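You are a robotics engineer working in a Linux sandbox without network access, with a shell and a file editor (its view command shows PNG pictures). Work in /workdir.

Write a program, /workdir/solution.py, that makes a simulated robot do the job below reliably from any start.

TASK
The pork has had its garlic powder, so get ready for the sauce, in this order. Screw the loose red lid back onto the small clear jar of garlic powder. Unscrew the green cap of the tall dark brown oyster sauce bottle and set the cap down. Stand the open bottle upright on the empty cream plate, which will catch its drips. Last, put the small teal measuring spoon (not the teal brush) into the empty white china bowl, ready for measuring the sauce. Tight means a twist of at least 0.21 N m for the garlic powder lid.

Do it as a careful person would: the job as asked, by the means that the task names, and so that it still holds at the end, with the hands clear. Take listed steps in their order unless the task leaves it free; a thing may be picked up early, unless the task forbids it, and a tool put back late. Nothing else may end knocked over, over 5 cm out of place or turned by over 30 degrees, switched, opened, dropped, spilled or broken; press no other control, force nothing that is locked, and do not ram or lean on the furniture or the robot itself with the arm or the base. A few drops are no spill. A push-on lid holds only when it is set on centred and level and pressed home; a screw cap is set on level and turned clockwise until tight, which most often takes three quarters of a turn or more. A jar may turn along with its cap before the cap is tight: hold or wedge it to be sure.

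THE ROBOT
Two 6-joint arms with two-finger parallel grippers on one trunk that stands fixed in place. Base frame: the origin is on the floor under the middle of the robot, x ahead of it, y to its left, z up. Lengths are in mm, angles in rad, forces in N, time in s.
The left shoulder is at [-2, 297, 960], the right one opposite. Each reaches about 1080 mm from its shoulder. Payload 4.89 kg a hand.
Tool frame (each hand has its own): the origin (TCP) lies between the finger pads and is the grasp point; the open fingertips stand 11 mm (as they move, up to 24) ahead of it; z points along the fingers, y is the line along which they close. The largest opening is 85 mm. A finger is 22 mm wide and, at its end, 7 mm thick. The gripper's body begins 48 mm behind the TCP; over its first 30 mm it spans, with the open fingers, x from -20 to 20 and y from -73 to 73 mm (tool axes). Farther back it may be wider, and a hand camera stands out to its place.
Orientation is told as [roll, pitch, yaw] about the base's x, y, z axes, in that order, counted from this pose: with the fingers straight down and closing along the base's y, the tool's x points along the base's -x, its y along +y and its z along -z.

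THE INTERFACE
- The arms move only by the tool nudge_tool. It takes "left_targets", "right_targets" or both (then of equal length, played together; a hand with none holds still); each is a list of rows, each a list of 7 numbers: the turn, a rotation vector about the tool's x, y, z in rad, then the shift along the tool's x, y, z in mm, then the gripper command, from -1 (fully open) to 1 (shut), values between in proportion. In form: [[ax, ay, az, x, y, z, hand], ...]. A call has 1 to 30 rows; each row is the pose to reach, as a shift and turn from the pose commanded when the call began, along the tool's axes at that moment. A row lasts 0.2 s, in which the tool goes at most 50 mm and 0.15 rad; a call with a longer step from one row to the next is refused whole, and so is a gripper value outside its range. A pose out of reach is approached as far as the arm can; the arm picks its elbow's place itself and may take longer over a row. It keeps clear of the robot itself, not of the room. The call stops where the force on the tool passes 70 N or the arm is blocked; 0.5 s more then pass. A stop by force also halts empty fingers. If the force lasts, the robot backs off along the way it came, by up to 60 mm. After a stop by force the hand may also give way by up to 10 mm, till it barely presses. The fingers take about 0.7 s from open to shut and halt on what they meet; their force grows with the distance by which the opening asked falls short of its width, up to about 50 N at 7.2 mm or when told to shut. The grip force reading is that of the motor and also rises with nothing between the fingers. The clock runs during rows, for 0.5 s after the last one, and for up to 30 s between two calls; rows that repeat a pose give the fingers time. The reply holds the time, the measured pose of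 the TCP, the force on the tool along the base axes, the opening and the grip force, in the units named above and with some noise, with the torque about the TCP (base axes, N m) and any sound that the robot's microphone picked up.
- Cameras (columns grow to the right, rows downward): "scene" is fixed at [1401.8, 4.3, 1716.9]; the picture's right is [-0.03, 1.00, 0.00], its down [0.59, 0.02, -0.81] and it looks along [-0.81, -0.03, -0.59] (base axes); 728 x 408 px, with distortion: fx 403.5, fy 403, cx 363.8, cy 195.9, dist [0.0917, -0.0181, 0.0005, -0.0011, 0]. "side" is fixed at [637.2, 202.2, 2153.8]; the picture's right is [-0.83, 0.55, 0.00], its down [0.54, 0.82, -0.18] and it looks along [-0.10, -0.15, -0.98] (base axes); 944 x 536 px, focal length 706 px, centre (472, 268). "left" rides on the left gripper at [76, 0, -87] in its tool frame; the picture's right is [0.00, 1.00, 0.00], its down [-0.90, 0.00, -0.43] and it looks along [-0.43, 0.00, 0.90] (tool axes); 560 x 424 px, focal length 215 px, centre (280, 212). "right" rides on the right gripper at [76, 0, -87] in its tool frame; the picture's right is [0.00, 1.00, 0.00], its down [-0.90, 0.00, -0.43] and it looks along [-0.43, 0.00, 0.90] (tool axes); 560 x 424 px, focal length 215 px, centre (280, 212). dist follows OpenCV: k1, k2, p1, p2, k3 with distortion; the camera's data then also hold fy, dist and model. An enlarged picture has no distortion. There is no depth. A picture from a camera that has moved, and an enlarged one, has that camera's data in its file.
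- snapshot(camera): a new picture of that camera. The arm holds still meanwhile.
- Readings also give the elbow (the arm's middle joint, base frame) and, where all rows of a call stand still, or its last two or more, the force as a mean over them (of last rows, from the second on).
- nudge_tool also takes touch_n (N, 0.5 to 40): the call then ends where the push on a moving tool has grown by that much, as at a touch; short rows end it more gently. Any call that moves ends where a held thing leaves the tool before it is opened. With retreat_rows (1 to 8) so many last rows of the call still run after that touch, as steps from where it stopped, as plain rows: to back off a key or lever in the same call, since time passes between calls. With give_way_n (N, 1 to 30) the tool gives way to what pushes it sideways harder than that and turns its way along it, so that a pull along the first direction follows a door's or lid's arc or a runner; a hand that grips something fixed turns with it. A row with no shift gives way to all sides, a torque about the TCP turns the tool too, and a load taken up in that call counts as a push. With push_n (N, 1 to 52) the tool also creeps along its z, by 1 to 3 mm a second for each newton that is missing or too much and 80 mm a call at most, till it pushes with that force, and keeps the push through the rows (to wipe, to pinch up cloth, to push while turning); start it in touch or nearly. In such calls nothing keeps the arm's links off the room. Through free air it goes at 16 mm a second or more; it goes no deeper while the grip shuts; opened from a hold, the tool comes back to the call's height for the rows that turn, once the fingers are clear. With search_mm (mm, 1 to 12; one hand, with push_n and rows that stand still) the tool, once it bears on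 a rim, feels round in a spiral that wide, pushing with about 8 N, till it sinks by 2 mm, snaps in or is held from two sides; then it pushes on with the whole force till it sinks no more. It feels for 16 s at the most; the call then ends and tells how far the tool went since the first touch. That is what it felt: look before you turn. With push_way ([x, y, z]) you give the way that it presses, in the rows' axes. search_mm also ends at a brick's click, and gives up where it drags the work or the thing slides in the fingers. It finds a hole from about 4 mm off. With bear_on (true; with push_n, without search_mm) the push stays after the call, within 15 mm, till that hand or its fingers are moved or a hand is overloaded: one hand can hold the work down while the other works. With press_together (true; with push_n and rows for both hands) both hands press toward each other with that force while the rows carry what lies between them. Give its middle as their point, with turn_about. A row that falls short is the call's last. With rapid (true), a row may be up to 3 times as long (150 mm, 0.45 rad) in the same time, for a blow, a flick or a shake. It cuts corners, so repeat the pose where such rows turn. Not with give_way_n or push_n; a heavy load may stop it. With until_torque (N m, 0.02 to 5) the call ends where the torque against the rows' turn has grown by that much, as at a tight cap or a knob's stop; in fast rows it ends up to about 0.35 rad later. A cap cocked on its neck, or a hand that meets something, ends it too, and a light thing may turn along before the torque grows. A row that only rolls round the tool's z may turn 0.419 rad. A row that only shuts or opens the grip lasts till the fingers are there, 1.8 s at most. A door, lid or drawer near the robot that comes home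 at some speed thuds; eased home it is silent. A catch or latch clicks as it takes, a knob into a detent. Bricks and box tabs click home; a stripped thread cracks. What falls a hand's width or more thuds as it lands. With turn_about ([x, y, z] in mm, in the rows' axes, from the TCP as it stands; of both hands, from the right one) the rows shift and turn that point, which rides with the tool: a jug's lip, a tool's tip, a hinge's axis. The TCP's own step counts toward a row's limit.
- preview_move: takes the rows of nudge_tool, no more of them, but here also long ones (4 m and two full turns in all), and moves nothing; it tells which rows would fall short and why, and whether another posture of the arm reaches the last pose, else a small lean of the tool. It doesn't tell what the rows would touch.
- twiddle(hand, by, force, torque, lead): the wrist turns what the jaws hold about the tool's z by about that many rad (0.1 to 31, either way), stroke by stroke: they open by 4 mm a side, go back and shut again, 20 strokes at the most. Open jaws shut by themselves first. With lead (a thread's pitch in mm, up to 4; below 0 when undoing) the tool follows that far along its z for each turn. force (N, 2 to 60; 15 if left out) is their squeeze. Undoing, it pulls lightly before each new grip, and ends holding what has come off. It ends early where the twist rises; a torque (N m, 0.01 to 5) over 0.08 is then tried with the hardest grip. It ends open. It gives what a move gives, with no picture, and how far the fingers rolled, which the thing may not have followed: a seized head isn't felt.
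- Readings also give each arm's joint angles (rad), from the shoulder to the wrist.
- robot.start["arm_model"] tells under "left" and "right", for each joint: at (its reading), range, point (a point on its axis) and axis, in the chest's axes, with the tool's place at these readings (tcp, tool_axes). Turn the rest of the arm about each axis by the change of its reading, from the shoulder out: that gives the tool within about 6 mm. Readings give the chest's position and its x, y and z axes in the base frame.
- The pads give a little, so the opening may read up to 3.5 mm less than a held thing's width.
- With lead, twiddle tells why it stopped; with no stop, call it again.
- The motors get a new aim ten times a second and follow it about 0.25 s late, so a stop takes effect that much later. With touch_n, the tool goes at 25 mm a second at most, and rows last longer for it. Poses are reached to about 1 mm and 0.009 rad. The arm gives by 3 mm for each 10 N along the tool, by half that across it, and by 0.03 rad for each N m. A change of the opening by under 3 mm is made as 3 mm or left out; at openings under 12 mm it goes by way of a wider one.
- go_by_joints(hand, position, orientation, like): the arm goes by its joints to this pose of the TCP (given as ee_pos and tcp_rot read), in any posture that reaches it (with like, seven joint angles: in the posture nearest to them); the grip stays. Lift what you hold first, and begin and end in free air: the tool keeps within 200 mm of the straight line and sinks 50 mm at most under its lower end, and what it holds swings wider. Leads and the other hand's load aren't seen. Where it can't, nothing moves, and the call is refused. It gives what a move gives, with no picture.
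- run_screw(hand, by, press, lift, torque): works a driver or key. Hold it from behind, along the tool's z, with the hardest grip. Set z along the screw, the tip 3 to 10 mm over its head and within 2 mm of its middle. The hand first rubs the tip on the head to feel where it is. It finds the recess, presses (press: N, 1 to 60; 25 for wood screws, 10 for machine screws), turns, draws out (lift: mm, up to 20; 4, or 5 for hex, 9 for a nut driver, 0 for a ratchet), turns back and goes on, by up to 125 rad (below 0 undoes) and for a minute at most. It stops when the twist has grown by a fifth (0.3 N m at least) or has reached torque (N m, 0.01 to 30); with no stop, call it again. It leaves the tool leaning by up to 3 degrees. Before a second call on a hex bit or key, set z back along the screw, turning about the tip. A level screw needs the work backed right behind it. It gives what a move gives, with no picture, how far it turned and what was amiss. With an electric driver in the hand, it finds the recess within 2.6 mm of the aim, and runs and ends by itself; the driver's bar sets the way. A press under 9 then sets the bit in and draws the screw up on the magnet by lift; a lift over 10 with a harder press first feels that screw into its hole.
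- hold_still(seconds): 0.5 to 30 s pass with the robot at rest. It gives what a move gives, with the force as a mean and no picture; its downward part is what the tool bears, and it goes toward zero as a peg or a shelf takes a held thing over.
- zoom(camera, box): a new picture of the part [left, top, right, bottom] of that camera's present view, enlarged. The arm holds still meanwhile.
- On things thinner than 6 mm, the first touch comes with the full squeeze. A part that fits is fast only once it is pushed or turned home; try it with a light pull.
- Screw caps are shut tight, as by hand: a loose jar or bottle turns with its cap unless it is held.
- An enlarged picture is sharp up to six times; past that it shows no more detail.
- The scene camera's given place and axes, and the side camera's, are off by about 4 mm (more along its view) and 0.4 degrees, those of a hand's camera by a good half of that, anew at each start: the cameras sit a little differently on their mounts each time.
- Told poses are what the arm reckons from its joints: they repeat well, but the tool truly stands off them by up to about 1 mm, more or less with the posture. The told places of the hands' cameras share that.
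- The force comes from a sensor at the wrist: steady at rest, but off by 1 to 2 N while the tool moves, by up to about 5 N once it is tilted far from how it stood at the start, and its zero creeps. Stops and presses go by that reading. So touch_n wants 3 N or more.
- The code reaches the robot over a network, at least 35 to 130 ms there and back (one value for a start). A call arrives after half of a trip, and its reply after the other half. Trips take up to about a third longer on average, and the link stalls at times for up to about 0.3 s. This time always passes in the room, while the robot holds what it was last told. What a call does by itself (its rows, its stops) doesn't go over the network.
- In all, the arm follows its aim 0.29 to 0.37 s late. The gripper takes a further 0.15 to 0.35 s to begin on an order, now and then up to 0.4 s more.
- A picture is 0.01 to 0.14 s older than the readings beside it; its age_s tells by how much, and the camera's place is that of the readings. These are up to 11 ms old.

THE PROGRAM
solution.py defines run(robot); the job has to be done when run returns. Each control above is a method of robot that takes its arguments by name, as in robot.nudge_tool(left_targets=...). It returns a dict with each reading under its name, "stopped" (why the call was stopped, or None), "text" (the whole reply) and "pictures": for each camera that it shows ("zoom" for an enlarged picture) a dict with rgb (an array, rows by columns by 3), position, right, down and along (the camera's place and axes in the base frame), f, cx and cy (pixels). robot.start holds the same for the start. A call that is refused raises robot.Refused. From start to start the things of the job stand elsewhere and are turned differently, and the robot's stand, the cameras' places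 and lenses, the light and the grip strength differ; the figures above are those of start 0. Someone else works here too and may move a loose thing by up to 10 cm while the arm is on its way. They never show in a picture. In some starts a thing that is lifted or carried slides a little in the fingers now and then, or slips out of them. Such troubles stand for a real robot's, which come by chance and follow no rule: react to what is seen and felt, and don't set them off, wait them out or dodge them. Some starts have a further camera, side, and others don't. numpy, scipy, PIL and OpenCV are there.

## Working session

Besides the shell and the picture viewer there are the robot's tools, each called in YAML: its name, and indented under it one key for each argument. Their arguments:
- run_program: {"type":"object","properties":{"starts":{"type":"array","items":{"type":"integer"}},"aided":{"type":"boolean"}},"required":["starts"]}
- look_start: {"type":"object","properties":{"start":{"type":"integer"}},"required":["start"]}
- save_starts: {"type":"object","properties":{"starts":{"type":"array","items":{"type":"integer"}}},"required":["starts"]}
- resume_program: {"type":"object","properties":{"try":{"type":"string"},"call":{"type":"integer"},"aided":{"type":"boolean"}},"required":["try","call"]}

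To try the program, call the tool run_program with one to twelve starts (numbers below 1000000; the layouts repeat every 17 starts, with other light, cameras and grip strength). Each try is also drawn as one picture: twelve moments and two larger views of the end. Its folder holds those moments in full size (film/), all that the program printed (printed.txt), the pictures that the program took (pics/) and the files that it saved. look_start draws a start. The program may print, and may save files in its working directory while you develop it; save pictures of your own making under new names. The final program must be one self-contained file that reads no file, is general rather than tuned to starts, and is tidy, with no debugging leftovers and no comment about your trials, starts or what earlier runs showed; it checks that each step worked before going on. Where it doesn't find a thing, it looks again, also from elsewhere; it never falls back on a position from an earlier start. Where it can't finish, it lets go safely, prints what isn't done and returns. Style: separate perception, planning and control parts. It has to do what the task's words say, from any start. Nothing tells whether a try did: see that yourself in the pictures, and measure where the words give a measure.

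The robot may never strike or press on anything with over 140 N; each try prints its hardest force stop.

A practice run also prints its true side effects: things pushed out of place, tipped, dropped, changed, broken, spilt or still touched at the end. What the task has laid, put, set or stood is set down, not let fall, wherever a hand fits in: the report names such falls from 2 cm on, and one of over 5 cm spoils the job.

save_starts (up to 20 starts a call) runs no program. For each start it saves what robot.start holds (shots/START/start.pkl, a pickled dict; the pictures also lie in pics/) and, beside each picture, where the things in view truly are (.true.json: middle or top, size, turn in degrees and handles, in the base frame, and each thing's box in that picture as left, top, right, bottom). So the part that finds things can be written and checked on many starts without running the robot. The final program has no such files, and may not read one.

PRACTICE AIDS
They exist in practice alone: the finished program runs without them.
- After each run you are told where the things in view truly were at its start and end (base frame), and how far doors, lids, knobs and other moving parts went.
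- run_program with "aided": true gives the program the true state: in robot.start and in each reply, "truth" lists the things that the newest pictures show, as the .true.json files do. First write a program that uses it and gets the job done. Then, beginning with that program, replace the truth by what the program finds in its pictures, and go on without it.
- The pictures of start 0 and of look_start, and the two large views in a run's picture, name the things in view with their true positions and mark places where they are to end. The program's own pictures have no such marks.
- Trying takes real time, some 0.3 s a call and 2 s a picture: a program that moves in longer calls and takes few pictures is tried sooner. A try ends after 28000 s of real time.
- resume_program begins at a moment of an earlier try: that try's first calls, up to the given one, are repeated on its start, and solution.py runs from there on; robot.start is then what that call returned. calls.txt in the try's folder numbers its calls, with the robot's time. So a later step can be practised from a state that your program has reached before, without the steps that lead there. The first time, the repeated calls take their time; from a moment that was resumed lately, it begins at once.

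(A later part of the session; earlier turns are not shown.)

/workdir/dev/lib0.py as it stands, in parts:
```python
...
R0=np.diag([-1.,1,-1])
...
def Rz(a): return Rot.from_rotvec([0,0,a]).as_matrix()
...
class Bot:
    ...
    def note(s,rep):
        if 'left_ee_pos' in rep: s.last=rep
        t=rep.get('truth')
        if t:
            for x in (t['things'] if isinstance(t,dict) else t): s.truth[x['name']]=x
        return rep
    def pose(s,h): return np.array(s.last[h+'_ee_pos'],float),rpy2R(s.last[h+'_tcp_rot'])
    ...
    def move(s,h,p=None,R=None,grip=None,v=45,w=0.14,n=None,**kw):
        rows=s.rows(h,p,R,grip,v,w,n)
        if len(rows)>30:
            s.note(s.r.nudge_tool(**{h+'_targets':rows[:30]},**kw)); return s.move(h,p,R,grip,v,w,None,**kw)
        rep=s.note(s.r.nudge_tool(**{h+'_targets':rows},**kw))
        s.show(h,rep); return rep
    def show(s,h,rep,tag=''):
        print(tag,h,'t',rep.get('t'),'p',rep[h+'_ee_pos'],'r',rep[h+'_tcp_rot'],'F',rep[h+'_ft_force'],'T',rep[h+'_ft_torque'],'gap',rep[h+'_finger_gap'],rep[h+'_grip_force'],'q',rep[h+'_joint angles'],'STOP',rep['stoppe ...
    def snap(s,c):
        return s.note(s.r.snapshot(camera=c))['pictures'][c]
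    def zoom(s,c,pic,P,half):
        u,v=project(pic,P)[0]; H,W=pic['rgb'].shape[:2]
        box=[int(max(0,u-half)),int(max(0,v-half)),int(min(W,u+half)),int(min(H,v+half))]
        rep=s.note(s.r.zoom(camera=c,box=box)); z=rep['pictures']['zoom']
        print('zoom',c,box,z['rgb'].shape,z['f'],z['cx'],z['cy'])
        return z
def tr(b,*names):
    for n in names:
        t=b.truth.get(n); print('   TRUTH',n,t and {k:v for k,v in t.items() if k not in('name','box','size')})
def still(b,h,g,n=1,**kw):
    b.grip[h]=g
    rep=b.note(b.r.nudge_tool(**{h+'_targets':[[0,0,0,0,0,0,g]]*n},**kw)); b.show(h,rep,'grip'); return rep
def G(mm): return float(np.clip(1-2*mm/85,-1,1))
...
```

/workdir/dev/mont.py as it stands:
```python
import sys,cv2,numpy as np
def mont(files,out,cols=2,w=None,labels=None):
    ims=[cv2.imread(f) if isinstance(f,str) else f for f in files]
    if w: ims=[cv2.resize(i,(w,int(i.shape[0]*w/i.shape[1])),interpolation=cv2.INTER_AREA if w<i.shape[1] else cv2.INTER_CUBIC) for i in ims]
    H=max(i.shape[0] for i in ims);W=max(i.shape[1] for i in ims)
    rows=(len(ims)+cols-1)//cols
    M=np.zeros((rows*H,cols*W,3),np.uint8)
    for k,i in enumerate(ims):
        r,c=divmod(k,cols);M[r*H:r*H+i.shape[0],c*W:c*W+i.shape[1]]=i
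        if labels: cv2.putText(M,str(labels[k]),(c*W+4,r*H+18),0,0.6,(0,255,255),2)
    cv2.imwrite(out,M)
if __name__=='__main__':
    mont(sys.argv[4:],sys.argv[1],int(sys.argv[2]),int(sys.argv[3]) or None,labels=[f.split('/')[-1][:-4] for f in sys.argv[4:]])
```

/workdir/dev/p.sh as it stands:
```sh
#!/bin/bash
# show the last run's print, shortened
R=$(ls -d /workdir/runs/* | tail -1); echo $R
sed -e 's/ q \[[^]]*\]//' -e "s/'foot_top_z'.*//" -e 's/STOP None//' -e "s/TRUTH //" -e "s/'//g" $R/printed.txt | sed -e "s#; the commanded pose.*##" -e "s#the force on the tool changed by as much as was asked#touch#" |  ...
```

```bash
cd /workdir
cat > dev/kin.py <<'E'
class Kin:
    def __init__(s,m,chest):
        k=[0,1,3,4,5,6]
        s.at=np.array(m['at'])[k]; s.rng=np.array(m['range'])[k]; s.pt=np.array(m['point'])[k]+chest; s.ax=np.array(m['axis'])[k]
        s.ax/=np.linalg.norm(s.ax,axis=1)[:,None]
        s.tcp=np.array(m['tcp'])+chest; s.R=np.array(m['tool_axes']).T
    def fk(s,q):
        R=np.eye(3);t=np.zeros(3);P=[];A=[]
        for i in range(6):
            P.append(R@s.pt[i]+t);A.append(R@s.ax[i])
            Ri=Rot.from_rotvec(s.ax[i]*(q[i]-s.at[i])).as_matrix()
            t=t+R@(s.pt[i]-Ri@s.pt[i]);R=R@Ri
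        return R@s.tcp+t,R@s.R,np.array(P),np.array(A)
    def ik(s,p,Rg,q,it=30):
        q=q.copy()
        for _ in range(it):
            t,R,P,A=s.fk(q)
            e=np.r_[p-t,200*Rot.from_matrix(Rg@R.T).as_rotvec()]
            if np.linalg.norm(e)<0.05:break
            J=np.r_[np.cross(A,t-P).T,200*A.T]
            d=np.linalg.solve(J.T@J+25*np.eye(6),J.T@e)
            q+=d*min(1,0.4/np.abs(d).max())
        return q,np.linalg.norm(e)
    def track(s,q,p,Rg,n=20):
        t,R,_,_=s.fk(q); rv=Rot.from_matrix(Rg@R.T).as_rotvec(); worst=0;Q=[]
        for k in range(1,n+1):
            q,e=s.ik(t+(p-t)*k/n,Rot.from_rotvec(rv*k/n).as_matrix()@R,q); worst=max(worst,e);Q.append(q)
        return q,worst,np.array(Q)
def side(th,pitch=0,up=False):
    R=Rz(th)@Rot.from_rotvec([0,-np.pi/2+pitch,0]).as_matrix()@R0
    return R@Rz(np.pi) if up else R
E
cat dev/lib0.py dev/kin.py > /tmp/l.py; cat >> /tmp/l.py <<'E'
np.set_printoptions(precision=2,suppress=True,linewidth=150)
d=pickle.load(open('/workdir/shots/0/start.pkl','rb'))
K=Kin(d['arm_model']['left'],np.array([0,0,960.]))
KR=Kin(d['arm_model']['right'],np.array([0,0,960.]))
print(KR.fk(np.array([0.45,0.147,1.695,1.841,1.571,-1.74]))[0],'vs 486.8 -63.4 1033.2')
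for th in [0,-20,-40,-60,-80]:
  for bot in ([432,15],[620,40]):
    R=side(np.radians(th)); b=np.array([*bot,1100.])
    q,e0,_=K.track(K.at,np.array([420,330,1300.]),R0)
    q,e1,Q1=K.track(q,b-130*R[:,2],R)
    q2,e2,Q2=K.track(q,b,R)
    q3,e3,Q3=K.track(q2,np.array([750,230,1130.]),R)
    print(th,bot,np.round([e1,e2,e3],1),q,q2,q3,K.fk(q)[2][3:5].round().ravel())
E
python3 /tmp/l.py
```

```text
[ 487.7   -64.58 1033.34] vs 486.8 -63.4 1033.2
0 [432, 15] [0. 0. 0.] [ 1.23  0.46  2.17  4.2   2.8  -0.  ] [ 0.94  0.49  2.11  4.17  2.51 -0.  ] [0.12 0.52 1.91 4.   1.69 0.  ] [ 180.   57. 1000.   60.   15. 1000.]
0 [620, 40] [0. 0. 0.] [ 0.79  0.49  2.11  4.17  2.36 -0.  ] [ 0.6   0.6   1.89  4.06  2.17 -0.  ] [0.12 0.52 1.91 4.   1.69 0.  ] [ 338.  129. 1000.  248.   40. 1000.]
-20 [432, 15] [0. 0. 0.] [ 0.99  0.27  2.53  4.37  2.21 -0.  ] [ 0.76  0.38  2.32  4.27  1.98 -0.  ] [-0.06  0.5   1.95  4.02  1.16  0.  ] [ 188.  212. 1000.   82.  142. 1000.]
-20 [620, 40] [0. 0. 0.] [0.46 0.35 2.39 4.3  1.68 0.  ] [0.42 0.52 2.04 4.14 1.65 0.  ] [-0.06  0.5   1.95  4.02  1.16  0.  ] [ 326.  281. 1000.  270.  167. 1000.]
-40 [432, 15] [0. 0. 0.] [0.29 0.11 2.82 4.49 1.16 0.  ] [0.48 0.32 2.44 4.33 1.36 0.  ] [-0.2   0.56  1.85  3.98  0.67  0.  ] [ 183.  376. 1000.  147.  254. 1000.]
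-40 [620, 40] [0. 0. 0.] [0.02 0.32 2.44 4.33 0.9  0.  ] [0.23 0.51 2.07 4.15 1.1  0.  ] [-0.2   0.56  1.85  3.98  0.67  0.  ] [ 338.  406. 1000.  335.  279. 1000.]
-60 [432, 15] [0. 0. 0.] [-0.3   0.14  2.76  4.47  0.22  0.  ] [0.23 0.33 2.42 4.32 0.75 0.  ] [-0.27  0.67  1.64  3.88  0.25  0.  ] [ 208.  459. 1000.  246.  337. 1000.]
-60 [620, 40] [0. 0. 0.] [-0.21  0.42  2.24  4.23  0.31  0.  ] [0.08 0.56 1.97 4.1  0.61 0.  ] [-0.27  0.67  1.64  3.88  0.25  0.  ] [ 408.  486. 1000.  434.  362. 1000.]
-80 [432, 15] [0. 0. 0.] [-0.32 -0.16  2.21  0.48  0.15 -3.14] [ 0.1  -0.    2.07  0.49 -0.27 -3.14] [-0.28  0.63  1.13  0.19  0.11 -3.14] [ 327.  502. 1200.  367.  381. 1200.]
-80 [620, 40] [0. 0. 0.] [-0.25  0.29  1.72  0.44  0.07 -3.14] [ 0.01  0.38  1.59  0.4  -0.19 -3.14] [-0.28  0.63  1.13  0.19  0.11 -3.14] [ 524.  530. 1200.  555.  406. 1200.]
```

```bash
cd /workdir; cat > dev/e5.py <<'E'
def run(robot):
    b=Bot(robot)
    bot=np.array(b.truth['oyster sauce bottle']['centre']); pl=np.array(b.truth['flowered plate']['centre'])
    sc=robot.start['pictures']['scene']
    Rs=side(np.radians(-35),np.radians(25)); g=np.array([bot[0],bot[1],1100.]); back=np.array([Rs[0,2],Rs[1,2],0]); back/=-np.linalg.norm(back)
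    b.move('left',[380,260,1320],R0)
    b.move('left',g+back*130+[0,0,150],Rs)
    b.move('left',g+back*110,Rs)
    p=b.snap('left'); b.zoom('left',p,g+[0,0,50],110)
    b.zoom('scene',sc,g,60)
    b.move('left',g,Rs,v=20)
    still(b,'left',1)
    p=b.snap('left'); tr(b,'oyster sauce bottle','oyster sauce cap')
    h='right'
    R=Rz(np.radians(0))@R0
    b.move(h,[bot[0],bot[1]-60,1310],R)
    p=b.snap(h); b.zoom(h,p,[bot[0],bot[1],1205],60)
    b.move(h,[bot[0],bot[1],1260],R,grip=G(62))
    b.move(h,[bot[0],bot[1],1218],R)
    b.move(h,[bot[0],bot[1],1218],R)
    still(b,h,1)
    b.zoom('scene',sc,[bot[0],bot[1],1190],40);tr(b,'oyster sauce bottle','oyster sauce cap')
    for k in range(8):
        a=0.04 if k<3 else 0.3
        rep=b.note(robot.nudge_tool(right_targets=[[0,0,-a*i/3,0,0,0,1] for i in range(1,4)])); b.show(h,rep); print('      L',rep['left_ft_force'],rep['left_ft_torque'])
        if k in(2,7): b.snap('scene'); tr(b,'oyster sauce bottle','oyster sauce cap')
    b.zoom('scene',sc,[bot[0],bot[1],1190],60)
E
cat dev/lib0.py dev/kin.py dev/e5.py > solution.py
```

```text
(no output)
```

run_program:
  starts: [0]
  aided: true

```text
start 0: the program ran to its end; ended at 29 s after 28 calls; force stops 0; side effects: oyster sauce is still touched; oyster sauce/cap is still touched; picture: runs/008_start0/film.png
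truly, at the start (base frame, mm): garlic powder jar middle [485.0, -65.0, 970.0], turned 105.0 degrees; oyster sauce bottle middle [469.0, 41.0, 1061.0], turned -1.0 degrees; flowered plate middle [750.0, 230.0, 926.0], turned 90.0 degrees; teal measuring spoon middle [854.0, -283.0, 917.0], turned 1.0 degrees; white bowl middle [825.0, 10.0, 957.0], turned 90.0 degrees; oyster sauce cap middle [469.0, 41.0, 1204.0], turned -1.0 degrees
truly, at the end (base frame, mm): garlic powder jar middle [485.0, -65.0, 970.0], turned 105.0 degrees; oyster sauce bottle middle [469.0, 41.0, 1061.0], turned -1.0 degrees; flowered plate middle [750.0, 230.0, 926.0], turned 90.0 degrees; teal measuring spoon middle [854.0, -283.0, 917.0], turned 1.0 degrees; white bowl middle [825.0, 10.0, 957.0], turned 90.0 degrees; oyster sauce cap middle [469.0, 42.0, 1205.0], turned 92.0 degrees; garlic powder lid middle [660.0, -10.0, 922.0], turned 90.0 degrees; cutting board middle [566.0, -322.0, 922.0], turned 98.0 degrees; frosted glass bowl middle [624.0, -330.0, 992.0], turned 90.0 degrees
': [469.0, 41.0, 1061.0], 'yaw': -1.0, 'tilt': 0, 'foot_top_z': [914.0, 1208.0]}
   TRUTH oyster sauce cap {'centre': [469.0, 41.0, 1204.0], 'yaw': -1.0, 'tilt': 0, 'foot_top_z': [1197.0, 1211.0]}
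 right t 18.9 p [468.7, 41.0, 1218.4] r [-0.003, -0.005, 0.019] F [0.5, -2.1, 0.1] T [0.04, 0.03, -0.57] gap 40.8 48.6 q [0.628, 0.286, 0.0, 1.045, 1.333, 1.576, 0.609] STOP None
      L [1.2, 2.0, 0.6] [-0.01, 0.04, 0.28]
 right t 20.3 p [468.6, 40.8, 1218.5] r [-0.004, -0.002, 0.061] F [0.9, 0.1, 0.0] T [-0.08, 0.16, -0.64] gap 40.8 49.0 q [0.628, 0.288, 0.0, 1.044, 1.33, 1.574, 0.567] STOP None
      L [2.3, 1.6, 0.1] [-0.06, -0.06, 0.39]
 right t 21.7 p [468.9, 40.9, 1218.5] r [0.0, -0.002, 0.096] F [-0.4, -0.2, -0.6] T [0.04, 0.06, -0.77] gap 40.8 48.5 q [0.627, 0.286, 0.0, 1.044, 1.333, 1.571, 0.531] STOP None
      L [1.9, 1.1, 0.4] [0.01, 0.02, 0.43]
   TRUTH oyster sauce bottle {'centre': [469.0, 41.0, 1061.0], 'yaw': 0.0, 'tilt': 0, 'foot_top_z': [914.0, 1208.0]}
   TRUTH oyster sauce cap {'centre': [469.0, 41.0, 1204.0], 'yaw': 4.0, 'tilt': 0, 'foot_top_z': [1197.0, 1211.0]}
 right t 23.1 p [468.7, 40.8, 1218.7] r [-0.002, 0.0, 0.41] F [-0.8, -2.8, -0.2] T [0.01, 0.02, -0.26] gap 40.8 48.7 q [0.627, 0.288, 0.0, 1.044, 1.332, 1.573, 0.216] STOP None
      L [1.6, 2.7, 0.8] [0.02, 0.08, 0.21]
 right t 24.5 p [468.5, 40.7, 1218.9] r [-0.002, 0.0, 0.716] F [-0.2, -4.7, 2.1] T [0.07, 0.05, -0.05] gap 40.8 48.7 q [0.627, 0.288, 0.0, 1.044, 1.33, 1.573, -0.089] STOP None
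      L [0.8, 4.7, 0.8] [0.03, 0.09, 0.01]
 right t 25.8 p [468.6, 40.6, 1219.1] r [-0.002, 0.0, 1.021] F [-0.2, -4.1, 2.0] T [-0.02, 0.05, -0.08] gap 40.8 48.6 q [0.627, 0.288, 0.0, 1.042, 1.33, 1.573, -0.394] STOP None
      L [0.9, 4.8, 0.7] [0.02, 0.1, -0.06]
 right t 27.2 p [468.8, 40.5, 1219.3] r [-0.002, 0.0, 1.318] F [-0.1, -3.9, 1.9] T [-0.04, 0.03, -0.04] gap 40.8 49.2 q [0.627, 0.288, 0.0, 1.042, 1.33, 1.573, -0.691] STOP None
      L [0.8, 4.9, 0.6] [0.0, 0.11, -0.09]
 right t 28.6 p [469.1, 40.6, 1219.4] r [-0.002, 0.002, 1.618] F [-0.1, -4.2, 1.7] T [-0.01, 0.05, -0.07] gap 40.8 48.7 q [0.627, 0.288, 0.0, 1.042, 1.33, 1.573, -0.993] STOP None
      L [0.9, 4.8, 0.7] [0.02, 0.11, -0.09]
   TRUTH oyster sauce bottle {'centre': [469.0, 41.0, 1061.0], 'yaw': -1.0, 'tilt': 0, 'foot_top_z': [914.0, 1208.0]}
   TRUTH oyster sauce cap {'centre': [469.0, 42.0, 1205.0], 'yaw': 91.0, 'tilt': 0, 'foot_top_z': [1198.0, 1212.0]}
zoom scene [330, 87, 450, 207] (409, 728, 3) 1380.4 274.7 370.7
```

```bash
cd /workdir; dev/p.sh 200 | head -20; R=$(ls -d runs/* | tail -1); python3 dev/mont.py view/a.png 3 560 $(ls $R/pics/*zoom.png)  $(ls $R/pics/*left.png | tail -2) $(ls $R/pics/*right.png | tail -1)
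```

```text
/workdir/runs/008_start0
 left t 1.6 p [380.0, 260.1, 1320.2] r [-0.004, -0.002, 0.0] F [0.0, -0.3, 0.8] T [0.04, 0.0, 0.0] gap 85.2 0.0 
 left t 4.3 p [362.4, 115.7, 1249.4] r [0.008, -1.133, -0.62] F [0.5, 0.1, 1.1] T [0.08, 0.12, -0.1] gap 85.2 0.0 
 left t 5.9 p [378.3, 104.9, 1100.1] r [0.007, -1.134, -0.618] F [0.7, 0.5, 1.3] T [0.07, 0.15, -0.15] gap 85.2 0.1 
zoom left [169, 179, 389, 399] (424, 560, 3) 415.2 281.9 63.6
zoom scene [328, 116, 448, 236] (409, 728, 3) 1375.7 281.8 271.8
 left t 8.1 p [469.9, 41.1, 1099.0] r [-0.007, -1.133, -0.605] F [0.3, 0.4, 1.3] T [0.07, 0.12, -0.11] gap 85.2 0.0 
grip left t 10.4 p [469.6, 41.1, 1099.0] r [-0.009, -1.134, -0.602] F [-0.4, -0.2, 0.9] T [0.08, 0.03, -0.01] gap 68.8 49.6 
   oyster sauce bottle {centre: [469.0, 41.0, 1061.0], yaw: -1.0, tilt: 0, 
   oyster sauce cap {centre: [469.0, 41.0, 1204.0], yaw: -1.0, tilt: 0, 
 right t 12.0 p [468.8, -18.8, 1310.0] r [-0.002, 0.002, 0.0] F [0.4, -0.3, -0.1] T [0.03, 0.04, 0.0] gap 85.2 0.0 
zoom right [283, 136, 403, 256] (424, 560, 3) 761.2 57.4 268.5
 right t 13.3 p [469.3, 40.8, 1259.7] r [-0.002, 0.002, 0.0] F [0.4, -0.2, -0.4] T [0.02, 0.02, -0.01] gap 62.4 0.0 
 right t 14.3 p [469.4, 40.9, 1218.2] r [0.005, -0.001, 0.0] F [0.1, -0.1, 0.4] T [-0.01, 0.0, 0.01] gap 62.4 0.0 
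 right t 15.3 p [468.5, 41.1, 1218.2] r [-0.002, -0.003, 0.0] F [0.0, 0.1, 0.0] T [-0.02, -0.02, -0.01] gap 62.4 0.1 
grip right t 17.5 p [468.3, 41.0, 1218.5] r [-0.006, -0.003, -0.002] F [0.2, -2.6, 0.1] T [-0.06, 0.03, 0.0] gap 40.8 48.4 
zoom scene [350, 107, 430, 187] (409, 728, 3) 2067.8 230.0 454.2
   oyster sauce bottle {centre: [469.0, 41.0, 1061.0], yaw: -1.0, tilt: 0, 
   oyster sauce cap {centre: [469.0, 41.0, 1204.0], yaw: -1.0, tilt: 0, 
 right t 18.9 p [468.7, 41.0, 1218.4] r [-0.003, -0.005, 0.019] F [0.5, -2.1, 0.1] T [0.04, 0.03, -0.57] gap 40.8 48.6 
```

View /workdir/view/a.png

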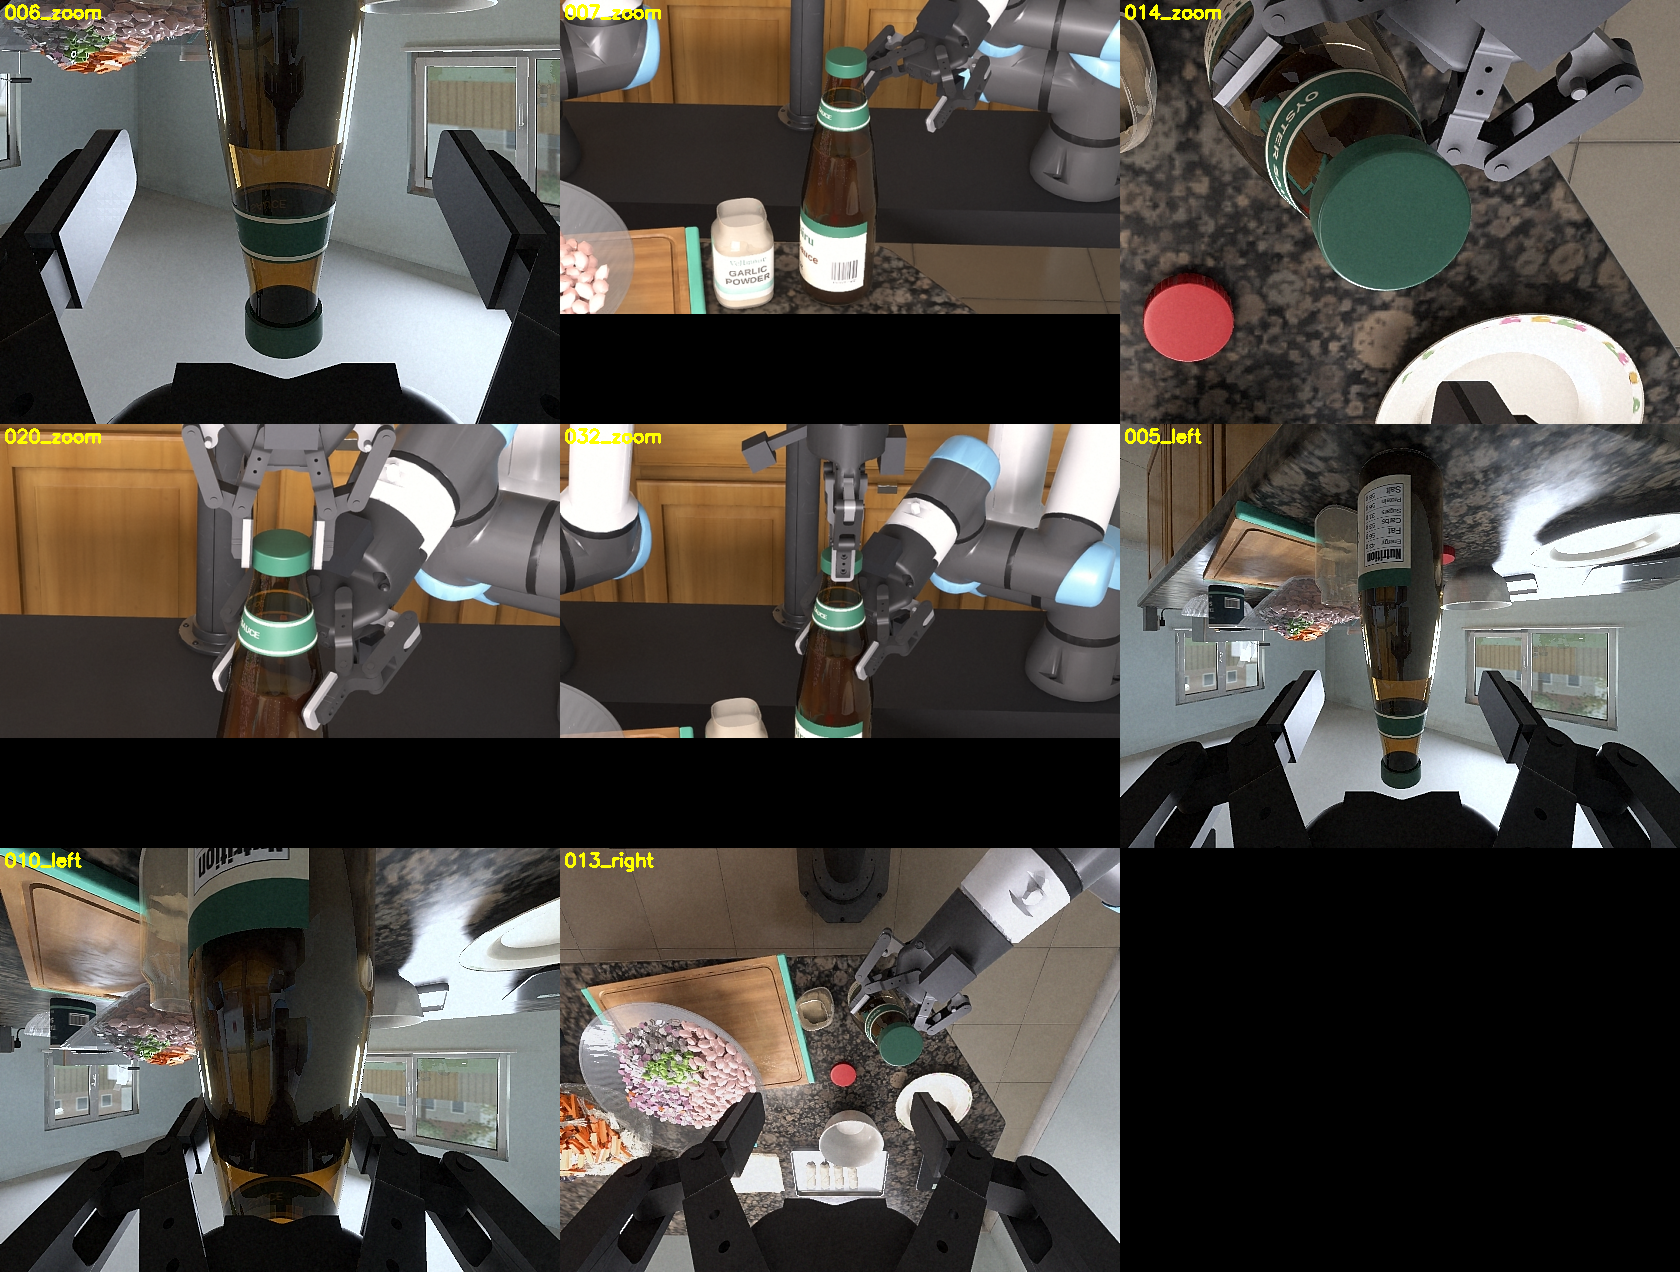

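```bash
cd /workdir
cat > dev/e6.py <<'E'
def run(robot):
    b=Bot(robot); h='right'; b.grip={'left':1,'right':1}
    p0,R=b.pose(h)
    still(b,h,G(56)); b.move(h,p0,Rz(-1.5)@R0,w=0.4); still(b,h,1)
    show=b.show
    for k in range(9):
        b.show=lambda *a:None
        b.note(robot.nudge_tool(right_targets=[[0,0,-0.25*i,0,0,-0.14*i,1] for i in range(1,3)]))
        rep=b.note(robot.nudge_tool(right_targets=[[0,0,0,0,0,-3,1]]*3)); show(h,rep,f'{92+28.6*(k+1)}')
        if rep['right_ft_force'][2]>-2.5: break
        b.note(robot.nudge_tool(right_targets=[[0,0,0,0,0,3,1]]))
    b.show=show
    b.move(h,b.pose(h)[0]+[0,0,30],v=5)
    b.snap('scene'); tr(b,'oyster sauce bottle','oyster sauce cap')
    b.move(h,[600,-80,1280],R0,w=0.14)
    p=b.snap(h)
    b.move(h,[660,-90,1000],R0)
    b.move(h,[660,-90,945],R0)
    b.move(h,[660,-90,925],R0,v=2,touch_n=4)
    still(b,h,G(56)); b.move(h,[660,-90,1100],R0); b.snap(h);  tr(b,'oyster sauce cap')
    b.move(h,[660,-200,1200],R0)
    h='left'; p,R=b.pose(h)
    b.move(h,p+[0,0,45],v=8); b.snap('scene'); tr(b,'oyster sauce bottle')
    b.move(h,[750,230,1145],v=20); b.snap('scene'); tr(b,'oyster sauce bottle'); b.snap(h)
    b.move(h,[750,230,1095],v=3,touch_n=5); b.snap('scene'); tr(b,'oyster sauce bottle')
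    b.show(h,b.note(robot.hold_still(seconds=0.5)))
    still(b,h,-1); b.snap('scene'); tr(b,'oyster sauce bottle')
    p,R=b.pose(h)
    b.move(h,p-110*np.array([np.cos(-.61),np.sin(-.61),0]),v=20); b.snap(h); tr(b,'oyster sauce bottle','flowered plate')
E
cat dev/lib0.py dev/kin.py dev/e6.py > solution.py
```

```text
(no output)
```

resume_program:
  try: "008_start0"
  call: 28
  aided: true

```text
start 0: the program ran to its end; ended at 89 s after 46 calls; force stops 1, the hardest at 70 N; side effects: none; picture: runs/009_start0/film.png
truly, at the start (base frame, mm): garlic powder jar middle [485.0, -65.0, 970.0], turned 105.0 degrees; oyster sauce bottle middle [469.0, 41.0, 1061.0], turned -1.0 degrees; flowered plate middle [750.0, 230.0, 926.0], turned 90.0 degrees; teal measuring spoon middle [854.0, -283.0, 917.0], turned 1.0 degrees; white bowl middle [825.0, 10.0, 957.0], turned 90.0 degrees; oyster sauce cap middle [469.0, 41.0, 1204.0], turned -1.0 degrees
truly, at the end (base frame, mm): garlic powder jar middle [485.0, -65.0, 970.0], turned 105.0 degrees; oyster sauce bottle middle [749.0, 230.0, 1066.0], turned -1.0 degrees; flowered plate middle [750.0, 230.0, 926.0], turned 90.0 degrees; teal measuring spoon middle [854.0, -283.0, 917.0], turned 1.0 degrees; white bowl middle [825.0, 10.0, 957.0], turned 90.0 degrees; frosted glass bowl middle [624.0, -330.0, 992.0], turned 90.0 degrees; oyster sauce cap middle [661.0, -89.0, 938.0], turned 177.0 degrees; cutting board middle [566.0, -322.0, 922.0], turned 98.0 degrees; garlic powder lid middle [660.0, -10.0, 922.0], turned 90.0 degrees; kitchen scale middle [1000.0, 320.0, 923.0], turned 90.0 degrees; carrot piece middle [676.0, -486.0, 937.0], turned 110.0 degrees; carrot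 piece middle [703.0, -499.0, 933.0], turned -170.0 degrees; teal pastry brush middle [909.0, -462.0, 976.0], turned -161.0 degrees; brush cup middle [925.0, -455.0, 952.0], turned 90.0 degrees
truly, parts that move: kitchen scale tare button slides from 0 (shut) to 2 (open) mm: -0 at the start, -0 to -0 on the way, -0 at the end
p 56.4 0.0 q [0.307, 0.506, 0.0, 1.421, 1.922, 1.574, 0.309] STOP None
 right t 72.0 p [660.3, -90.2, 1099.9] r [-0.005, 0.003, -0.002] F [0.2, 0.0, -0.7] T [-0.01, 0.04, -0.04] gap 56.4 0.0 q [0.307, 0.44, 0.0, 1.136, 1.571, 1.574, 0.309] STOP None
   TRUTH oyster sauce cap {'centre': [661.0, -89.0, 938.0], 'yaw': 177.0, 'tilt': 0, 'foot_top_z': [931.0, 945.0]}
 right t 73.7 p [660.7, -199.7, 1199.7] r [0.0, -0.002, -0.002] F [-0.1, -0.1, -0.2] T [-0.02, 0.01, -0.05] gap 56.4 0.1 q [0.141, 0.34, 0.0, 1.021, 1.363, 1.571, 0.141] STOP None
 left t 75.6 p [469.7, 41.0, 1144.3] r [-0.009, -1.134, -0.602] F [0.5, 0.2, -13.4] T [0.05, 0.08, -0.13] gap 68.8 48.9 q [0.431, -0.115, 0.0, 2.3, 3.313, 1.407, -0.073] STOP None
   TRUTH oyster sauce bottle {'centre': [469.0, 41.0, 1106.0], 'yaw': -1.0, 'tilt': 0, 'foot_top_z': [959.0, 1253.0]}
 left t 79.9 p [750.6, 230.4, 1145.6] r [-0.009, -1.134, -0.602] F [0.1, -0.4, -13.8] T [0.06, -0.03, -0.01] gap 68.8 48.4 q [-0.14, 0.262, 0.0, 1.864, 3.129, 0.904, -0.372] STOP None
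   TRUTH oyster sauce bottle {'centre': [750.0, 230.0, 1107.0], 'yaw': -1.0, 'tilt': 0, 'foot_top_z': [960.0, 1254.0]}
 left t 83.9 p [749.7, 229.6, 1104.4] r [-0.006, -1.134, -0.606] F [1.0, -0.1, -8.9] T [0.16, 0.1, -0.07] gap 68.8 49.3 q [-0.138, 0.319, 0.0, 1.915, 3.238, 0.906, -0.372] STOP stopped in row 16 (left hand): the force on the tool changed by as much as was asked; the commanded pose now lies on the row's line, as far along as the tool got
   TRUTH oyster sauce bottle {'centre': [749.0, 229.0, 1066.0], 'yaw': -1.0, 'tilt': 0, 'foot_top_z': [919.0, 1213.0]}
 left t 85.1 p [749.7, 230.2, 1104.5] r [-0.009, -1.135, -0.602] F [0.1, -0.3, -11.7] T [0.1, 0.11, -0.04] gap 68.8 48.4 q [-0.14, 0.318, 0.0, 1.915, 3.236, 0.904, -0.372] STOP None
grip left t 86.5 p [749.7, 229.9, 1104.8] r [-0.009, -1.135, -0.602] F [0.1, -0.1, 1.3] T [0.11, 0.12, -0.05] gap 85.2 0.1 q [-0.14, 0.319, 0.0, 1.913, 3.236, 0.904, -0.372] STOP None
   TRUTH oyster sauce bottle {'centre': [749.0, 230.0, 1066.0], 'yaw': -1.0, 'tilt': 0, 'foot_top_z': [919.0, 1213.0]}
 left t 88.5 p [659.6, 292.6, 1104.1] r [-0.009, -1.136, -0.602] F [0.6, 0.6, 1.5] T [0.08, 0.16, -0.16] gap 85.2 0.1 q [-0.321, 0.093, 0.0, 2.189, 3.189, 0.754, -0.513] STOP None
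   TRUTH oyster sauce bottle {'centre': [749.0, 230.0, 1066.0], 'yaw': -1.0, 'tilt': 0, 'foot_top_z': [919.0, 1213.0]}
   TRUTH flowered plate {'centre': [750.0, 230.0, 926.0], 'yaw': 90.0, 'tilt': 0, 'foot_top_z': [914.0, 938.0]}
```

```bash
cd /workdir; dev/p.sh 200 | head -22
```

```text
/workdir/runs/009_start0
grip right t 30.7 p [469.1, 40.3, 1219.4] r [-0.002, 0.002, 1.619] F [0.0, -0.1, -0.9] T [-0.02, 0.01, -0.02] gap 56.4 0.0 
 right t 33.1 p [469.0, 41.7, 1218.3] r [-0.002, 0.002, -1.503] F [-0.3, 0.3, -0.8] T [-0.05, -0.03, -0.02] gap 56.4 0.1 
grip right t 35.1 p [469.0, 41.9, 1218.5] r [0.0, 0.002, -1.501] F [-0.3, -0.2, -0.4] T [-0.04, -0.06, -0.04] gap 40.4 48.8 
120.6 right t 37.6 p [468.7, 41.5, 1219.0] r [-0.002, 0.002, -1.004] F [-0.7, -2.1, -9.3] T [0.09, 0.01, -0.04] gap 40.4 48.7 
149.2 right t 41.1 p [468.4, 41.2, 1219.3] r [-0.002, 0.004, -0.504] F [-0.6, -1.2, -9.6] T [0.0, 0.0, -0.03] gap 40.4 49.0 
177.8 right t 44.6 p [468.3, 40.9, 1219.5] r [-0.003, 0.004, 0.004] F [-0.9, -3.6, -5.0] T [0.05, -0.02, -0.04] gap 40.4 48.9 
206.4 right t 48.1 p [468.4, 40.5, 1219.8] r [-0.004, 0.005, 0.501] F [-0.6, -3.2, -5.3] T [-0.09, -0.04, -0.08] gap 40.4 48.3 
235.0 right t 51.5 p [468.9, 40.2, 1220.3] r [-0.002, 0.005, 1.002] F [-0.2, -3.1, -5.1] T [0.0, 0.04, -0.07] gap 40.4 48.8 
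263.6 right t 55.0 p [469.3, 40.1, 1220.6] r [0.002, 0.003, 1.499] F [-0.6, -3.0, -4.1] T [-0.05, 0.01, -0.06] gap 40.8 48.7 
292.20000000000005 right t 58.5 p [469.4, 40.8, 1222.9] r [0.002, 0.0, 2.0] F [0.8, -3.1, -1.1] T [0.01, 0.03, -0.03] gap 40.4 48.7 
 right t 60.4 p [468.7, 41.6, 1253.6] r [0.0, 0.002, 2.0] F [0.5, -0.5, -0.6] T [0.05, 0.07, -0.02] gap 40.4 49.0 
   oyster sauce bottle {centre: [469.0, 41.0, 1061.0], yaw: -1.0, tilt: 0, 
   oyster sauce cap {centre: [468.0, 43.0, 1240.0], yaw: -68.0, tilt: 0, 
 right t 64.3 p [600.5, -80.1, 1279.3] r [0.005, -0.004, 0.005] F [0.2, 0.5, -0.3] T [-0.07, 0.04, -0.02] gap 40.4 48.9 
 right t 66.5 p [658.1, -91.4, 1000.3] r [0.004, 0.005, 0.0] F [0.1, -0.2, 0.5] T [0.01, -0.01, -0.01] gap 40.4 49.1 
 right t 67.8 p [660.2, -90.1, 952.4] r [-0.005, 0.003, -0.002] F [0.0, 0.0, -0.3] T [-0.02, 0.01, -0.01] gap 40.4 48.8 STOP stopped in row 2 (right hand): the force on the tool passed its limit at 70
 right t 69.1 p [660.1, -90.0, 952.2] r [-0.005, 0.003, -0.002] F [0.2, 0.3, 0.7] T [-0.07, 0.01, -0.01] gap 40.4 48.7 STOP stopped in row 3 (right hand): touch
grip right t 70.5 p [660.1, -90.0, 952.2] r [-0.005, 0.003, -0.002] F [0.2, 0.2, -0.2] T [-0.04, 0.03, -0.02] gap 56.4 0.0 
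 right t 72.0 p [660.3, -90.2, 1099.9] r [-0.005, 0.003, -0.002] F [0.2, 0.0, -0.7] T [-0.01, 0.04, -0.04] gap 56.4 0.0 
   oyster sauce cap {centre: [661.0, -89.0, 938.0], yaw: 177.0, tilt: 0, 
 right t 73.7 p [660.7, -199.7, 1199.7] r [0.0, -0.002, -0.002] F [-0.1, -0.1, -0.2] T [-0.02, 0.01, -0.05] gap 56.4 0.1 
```

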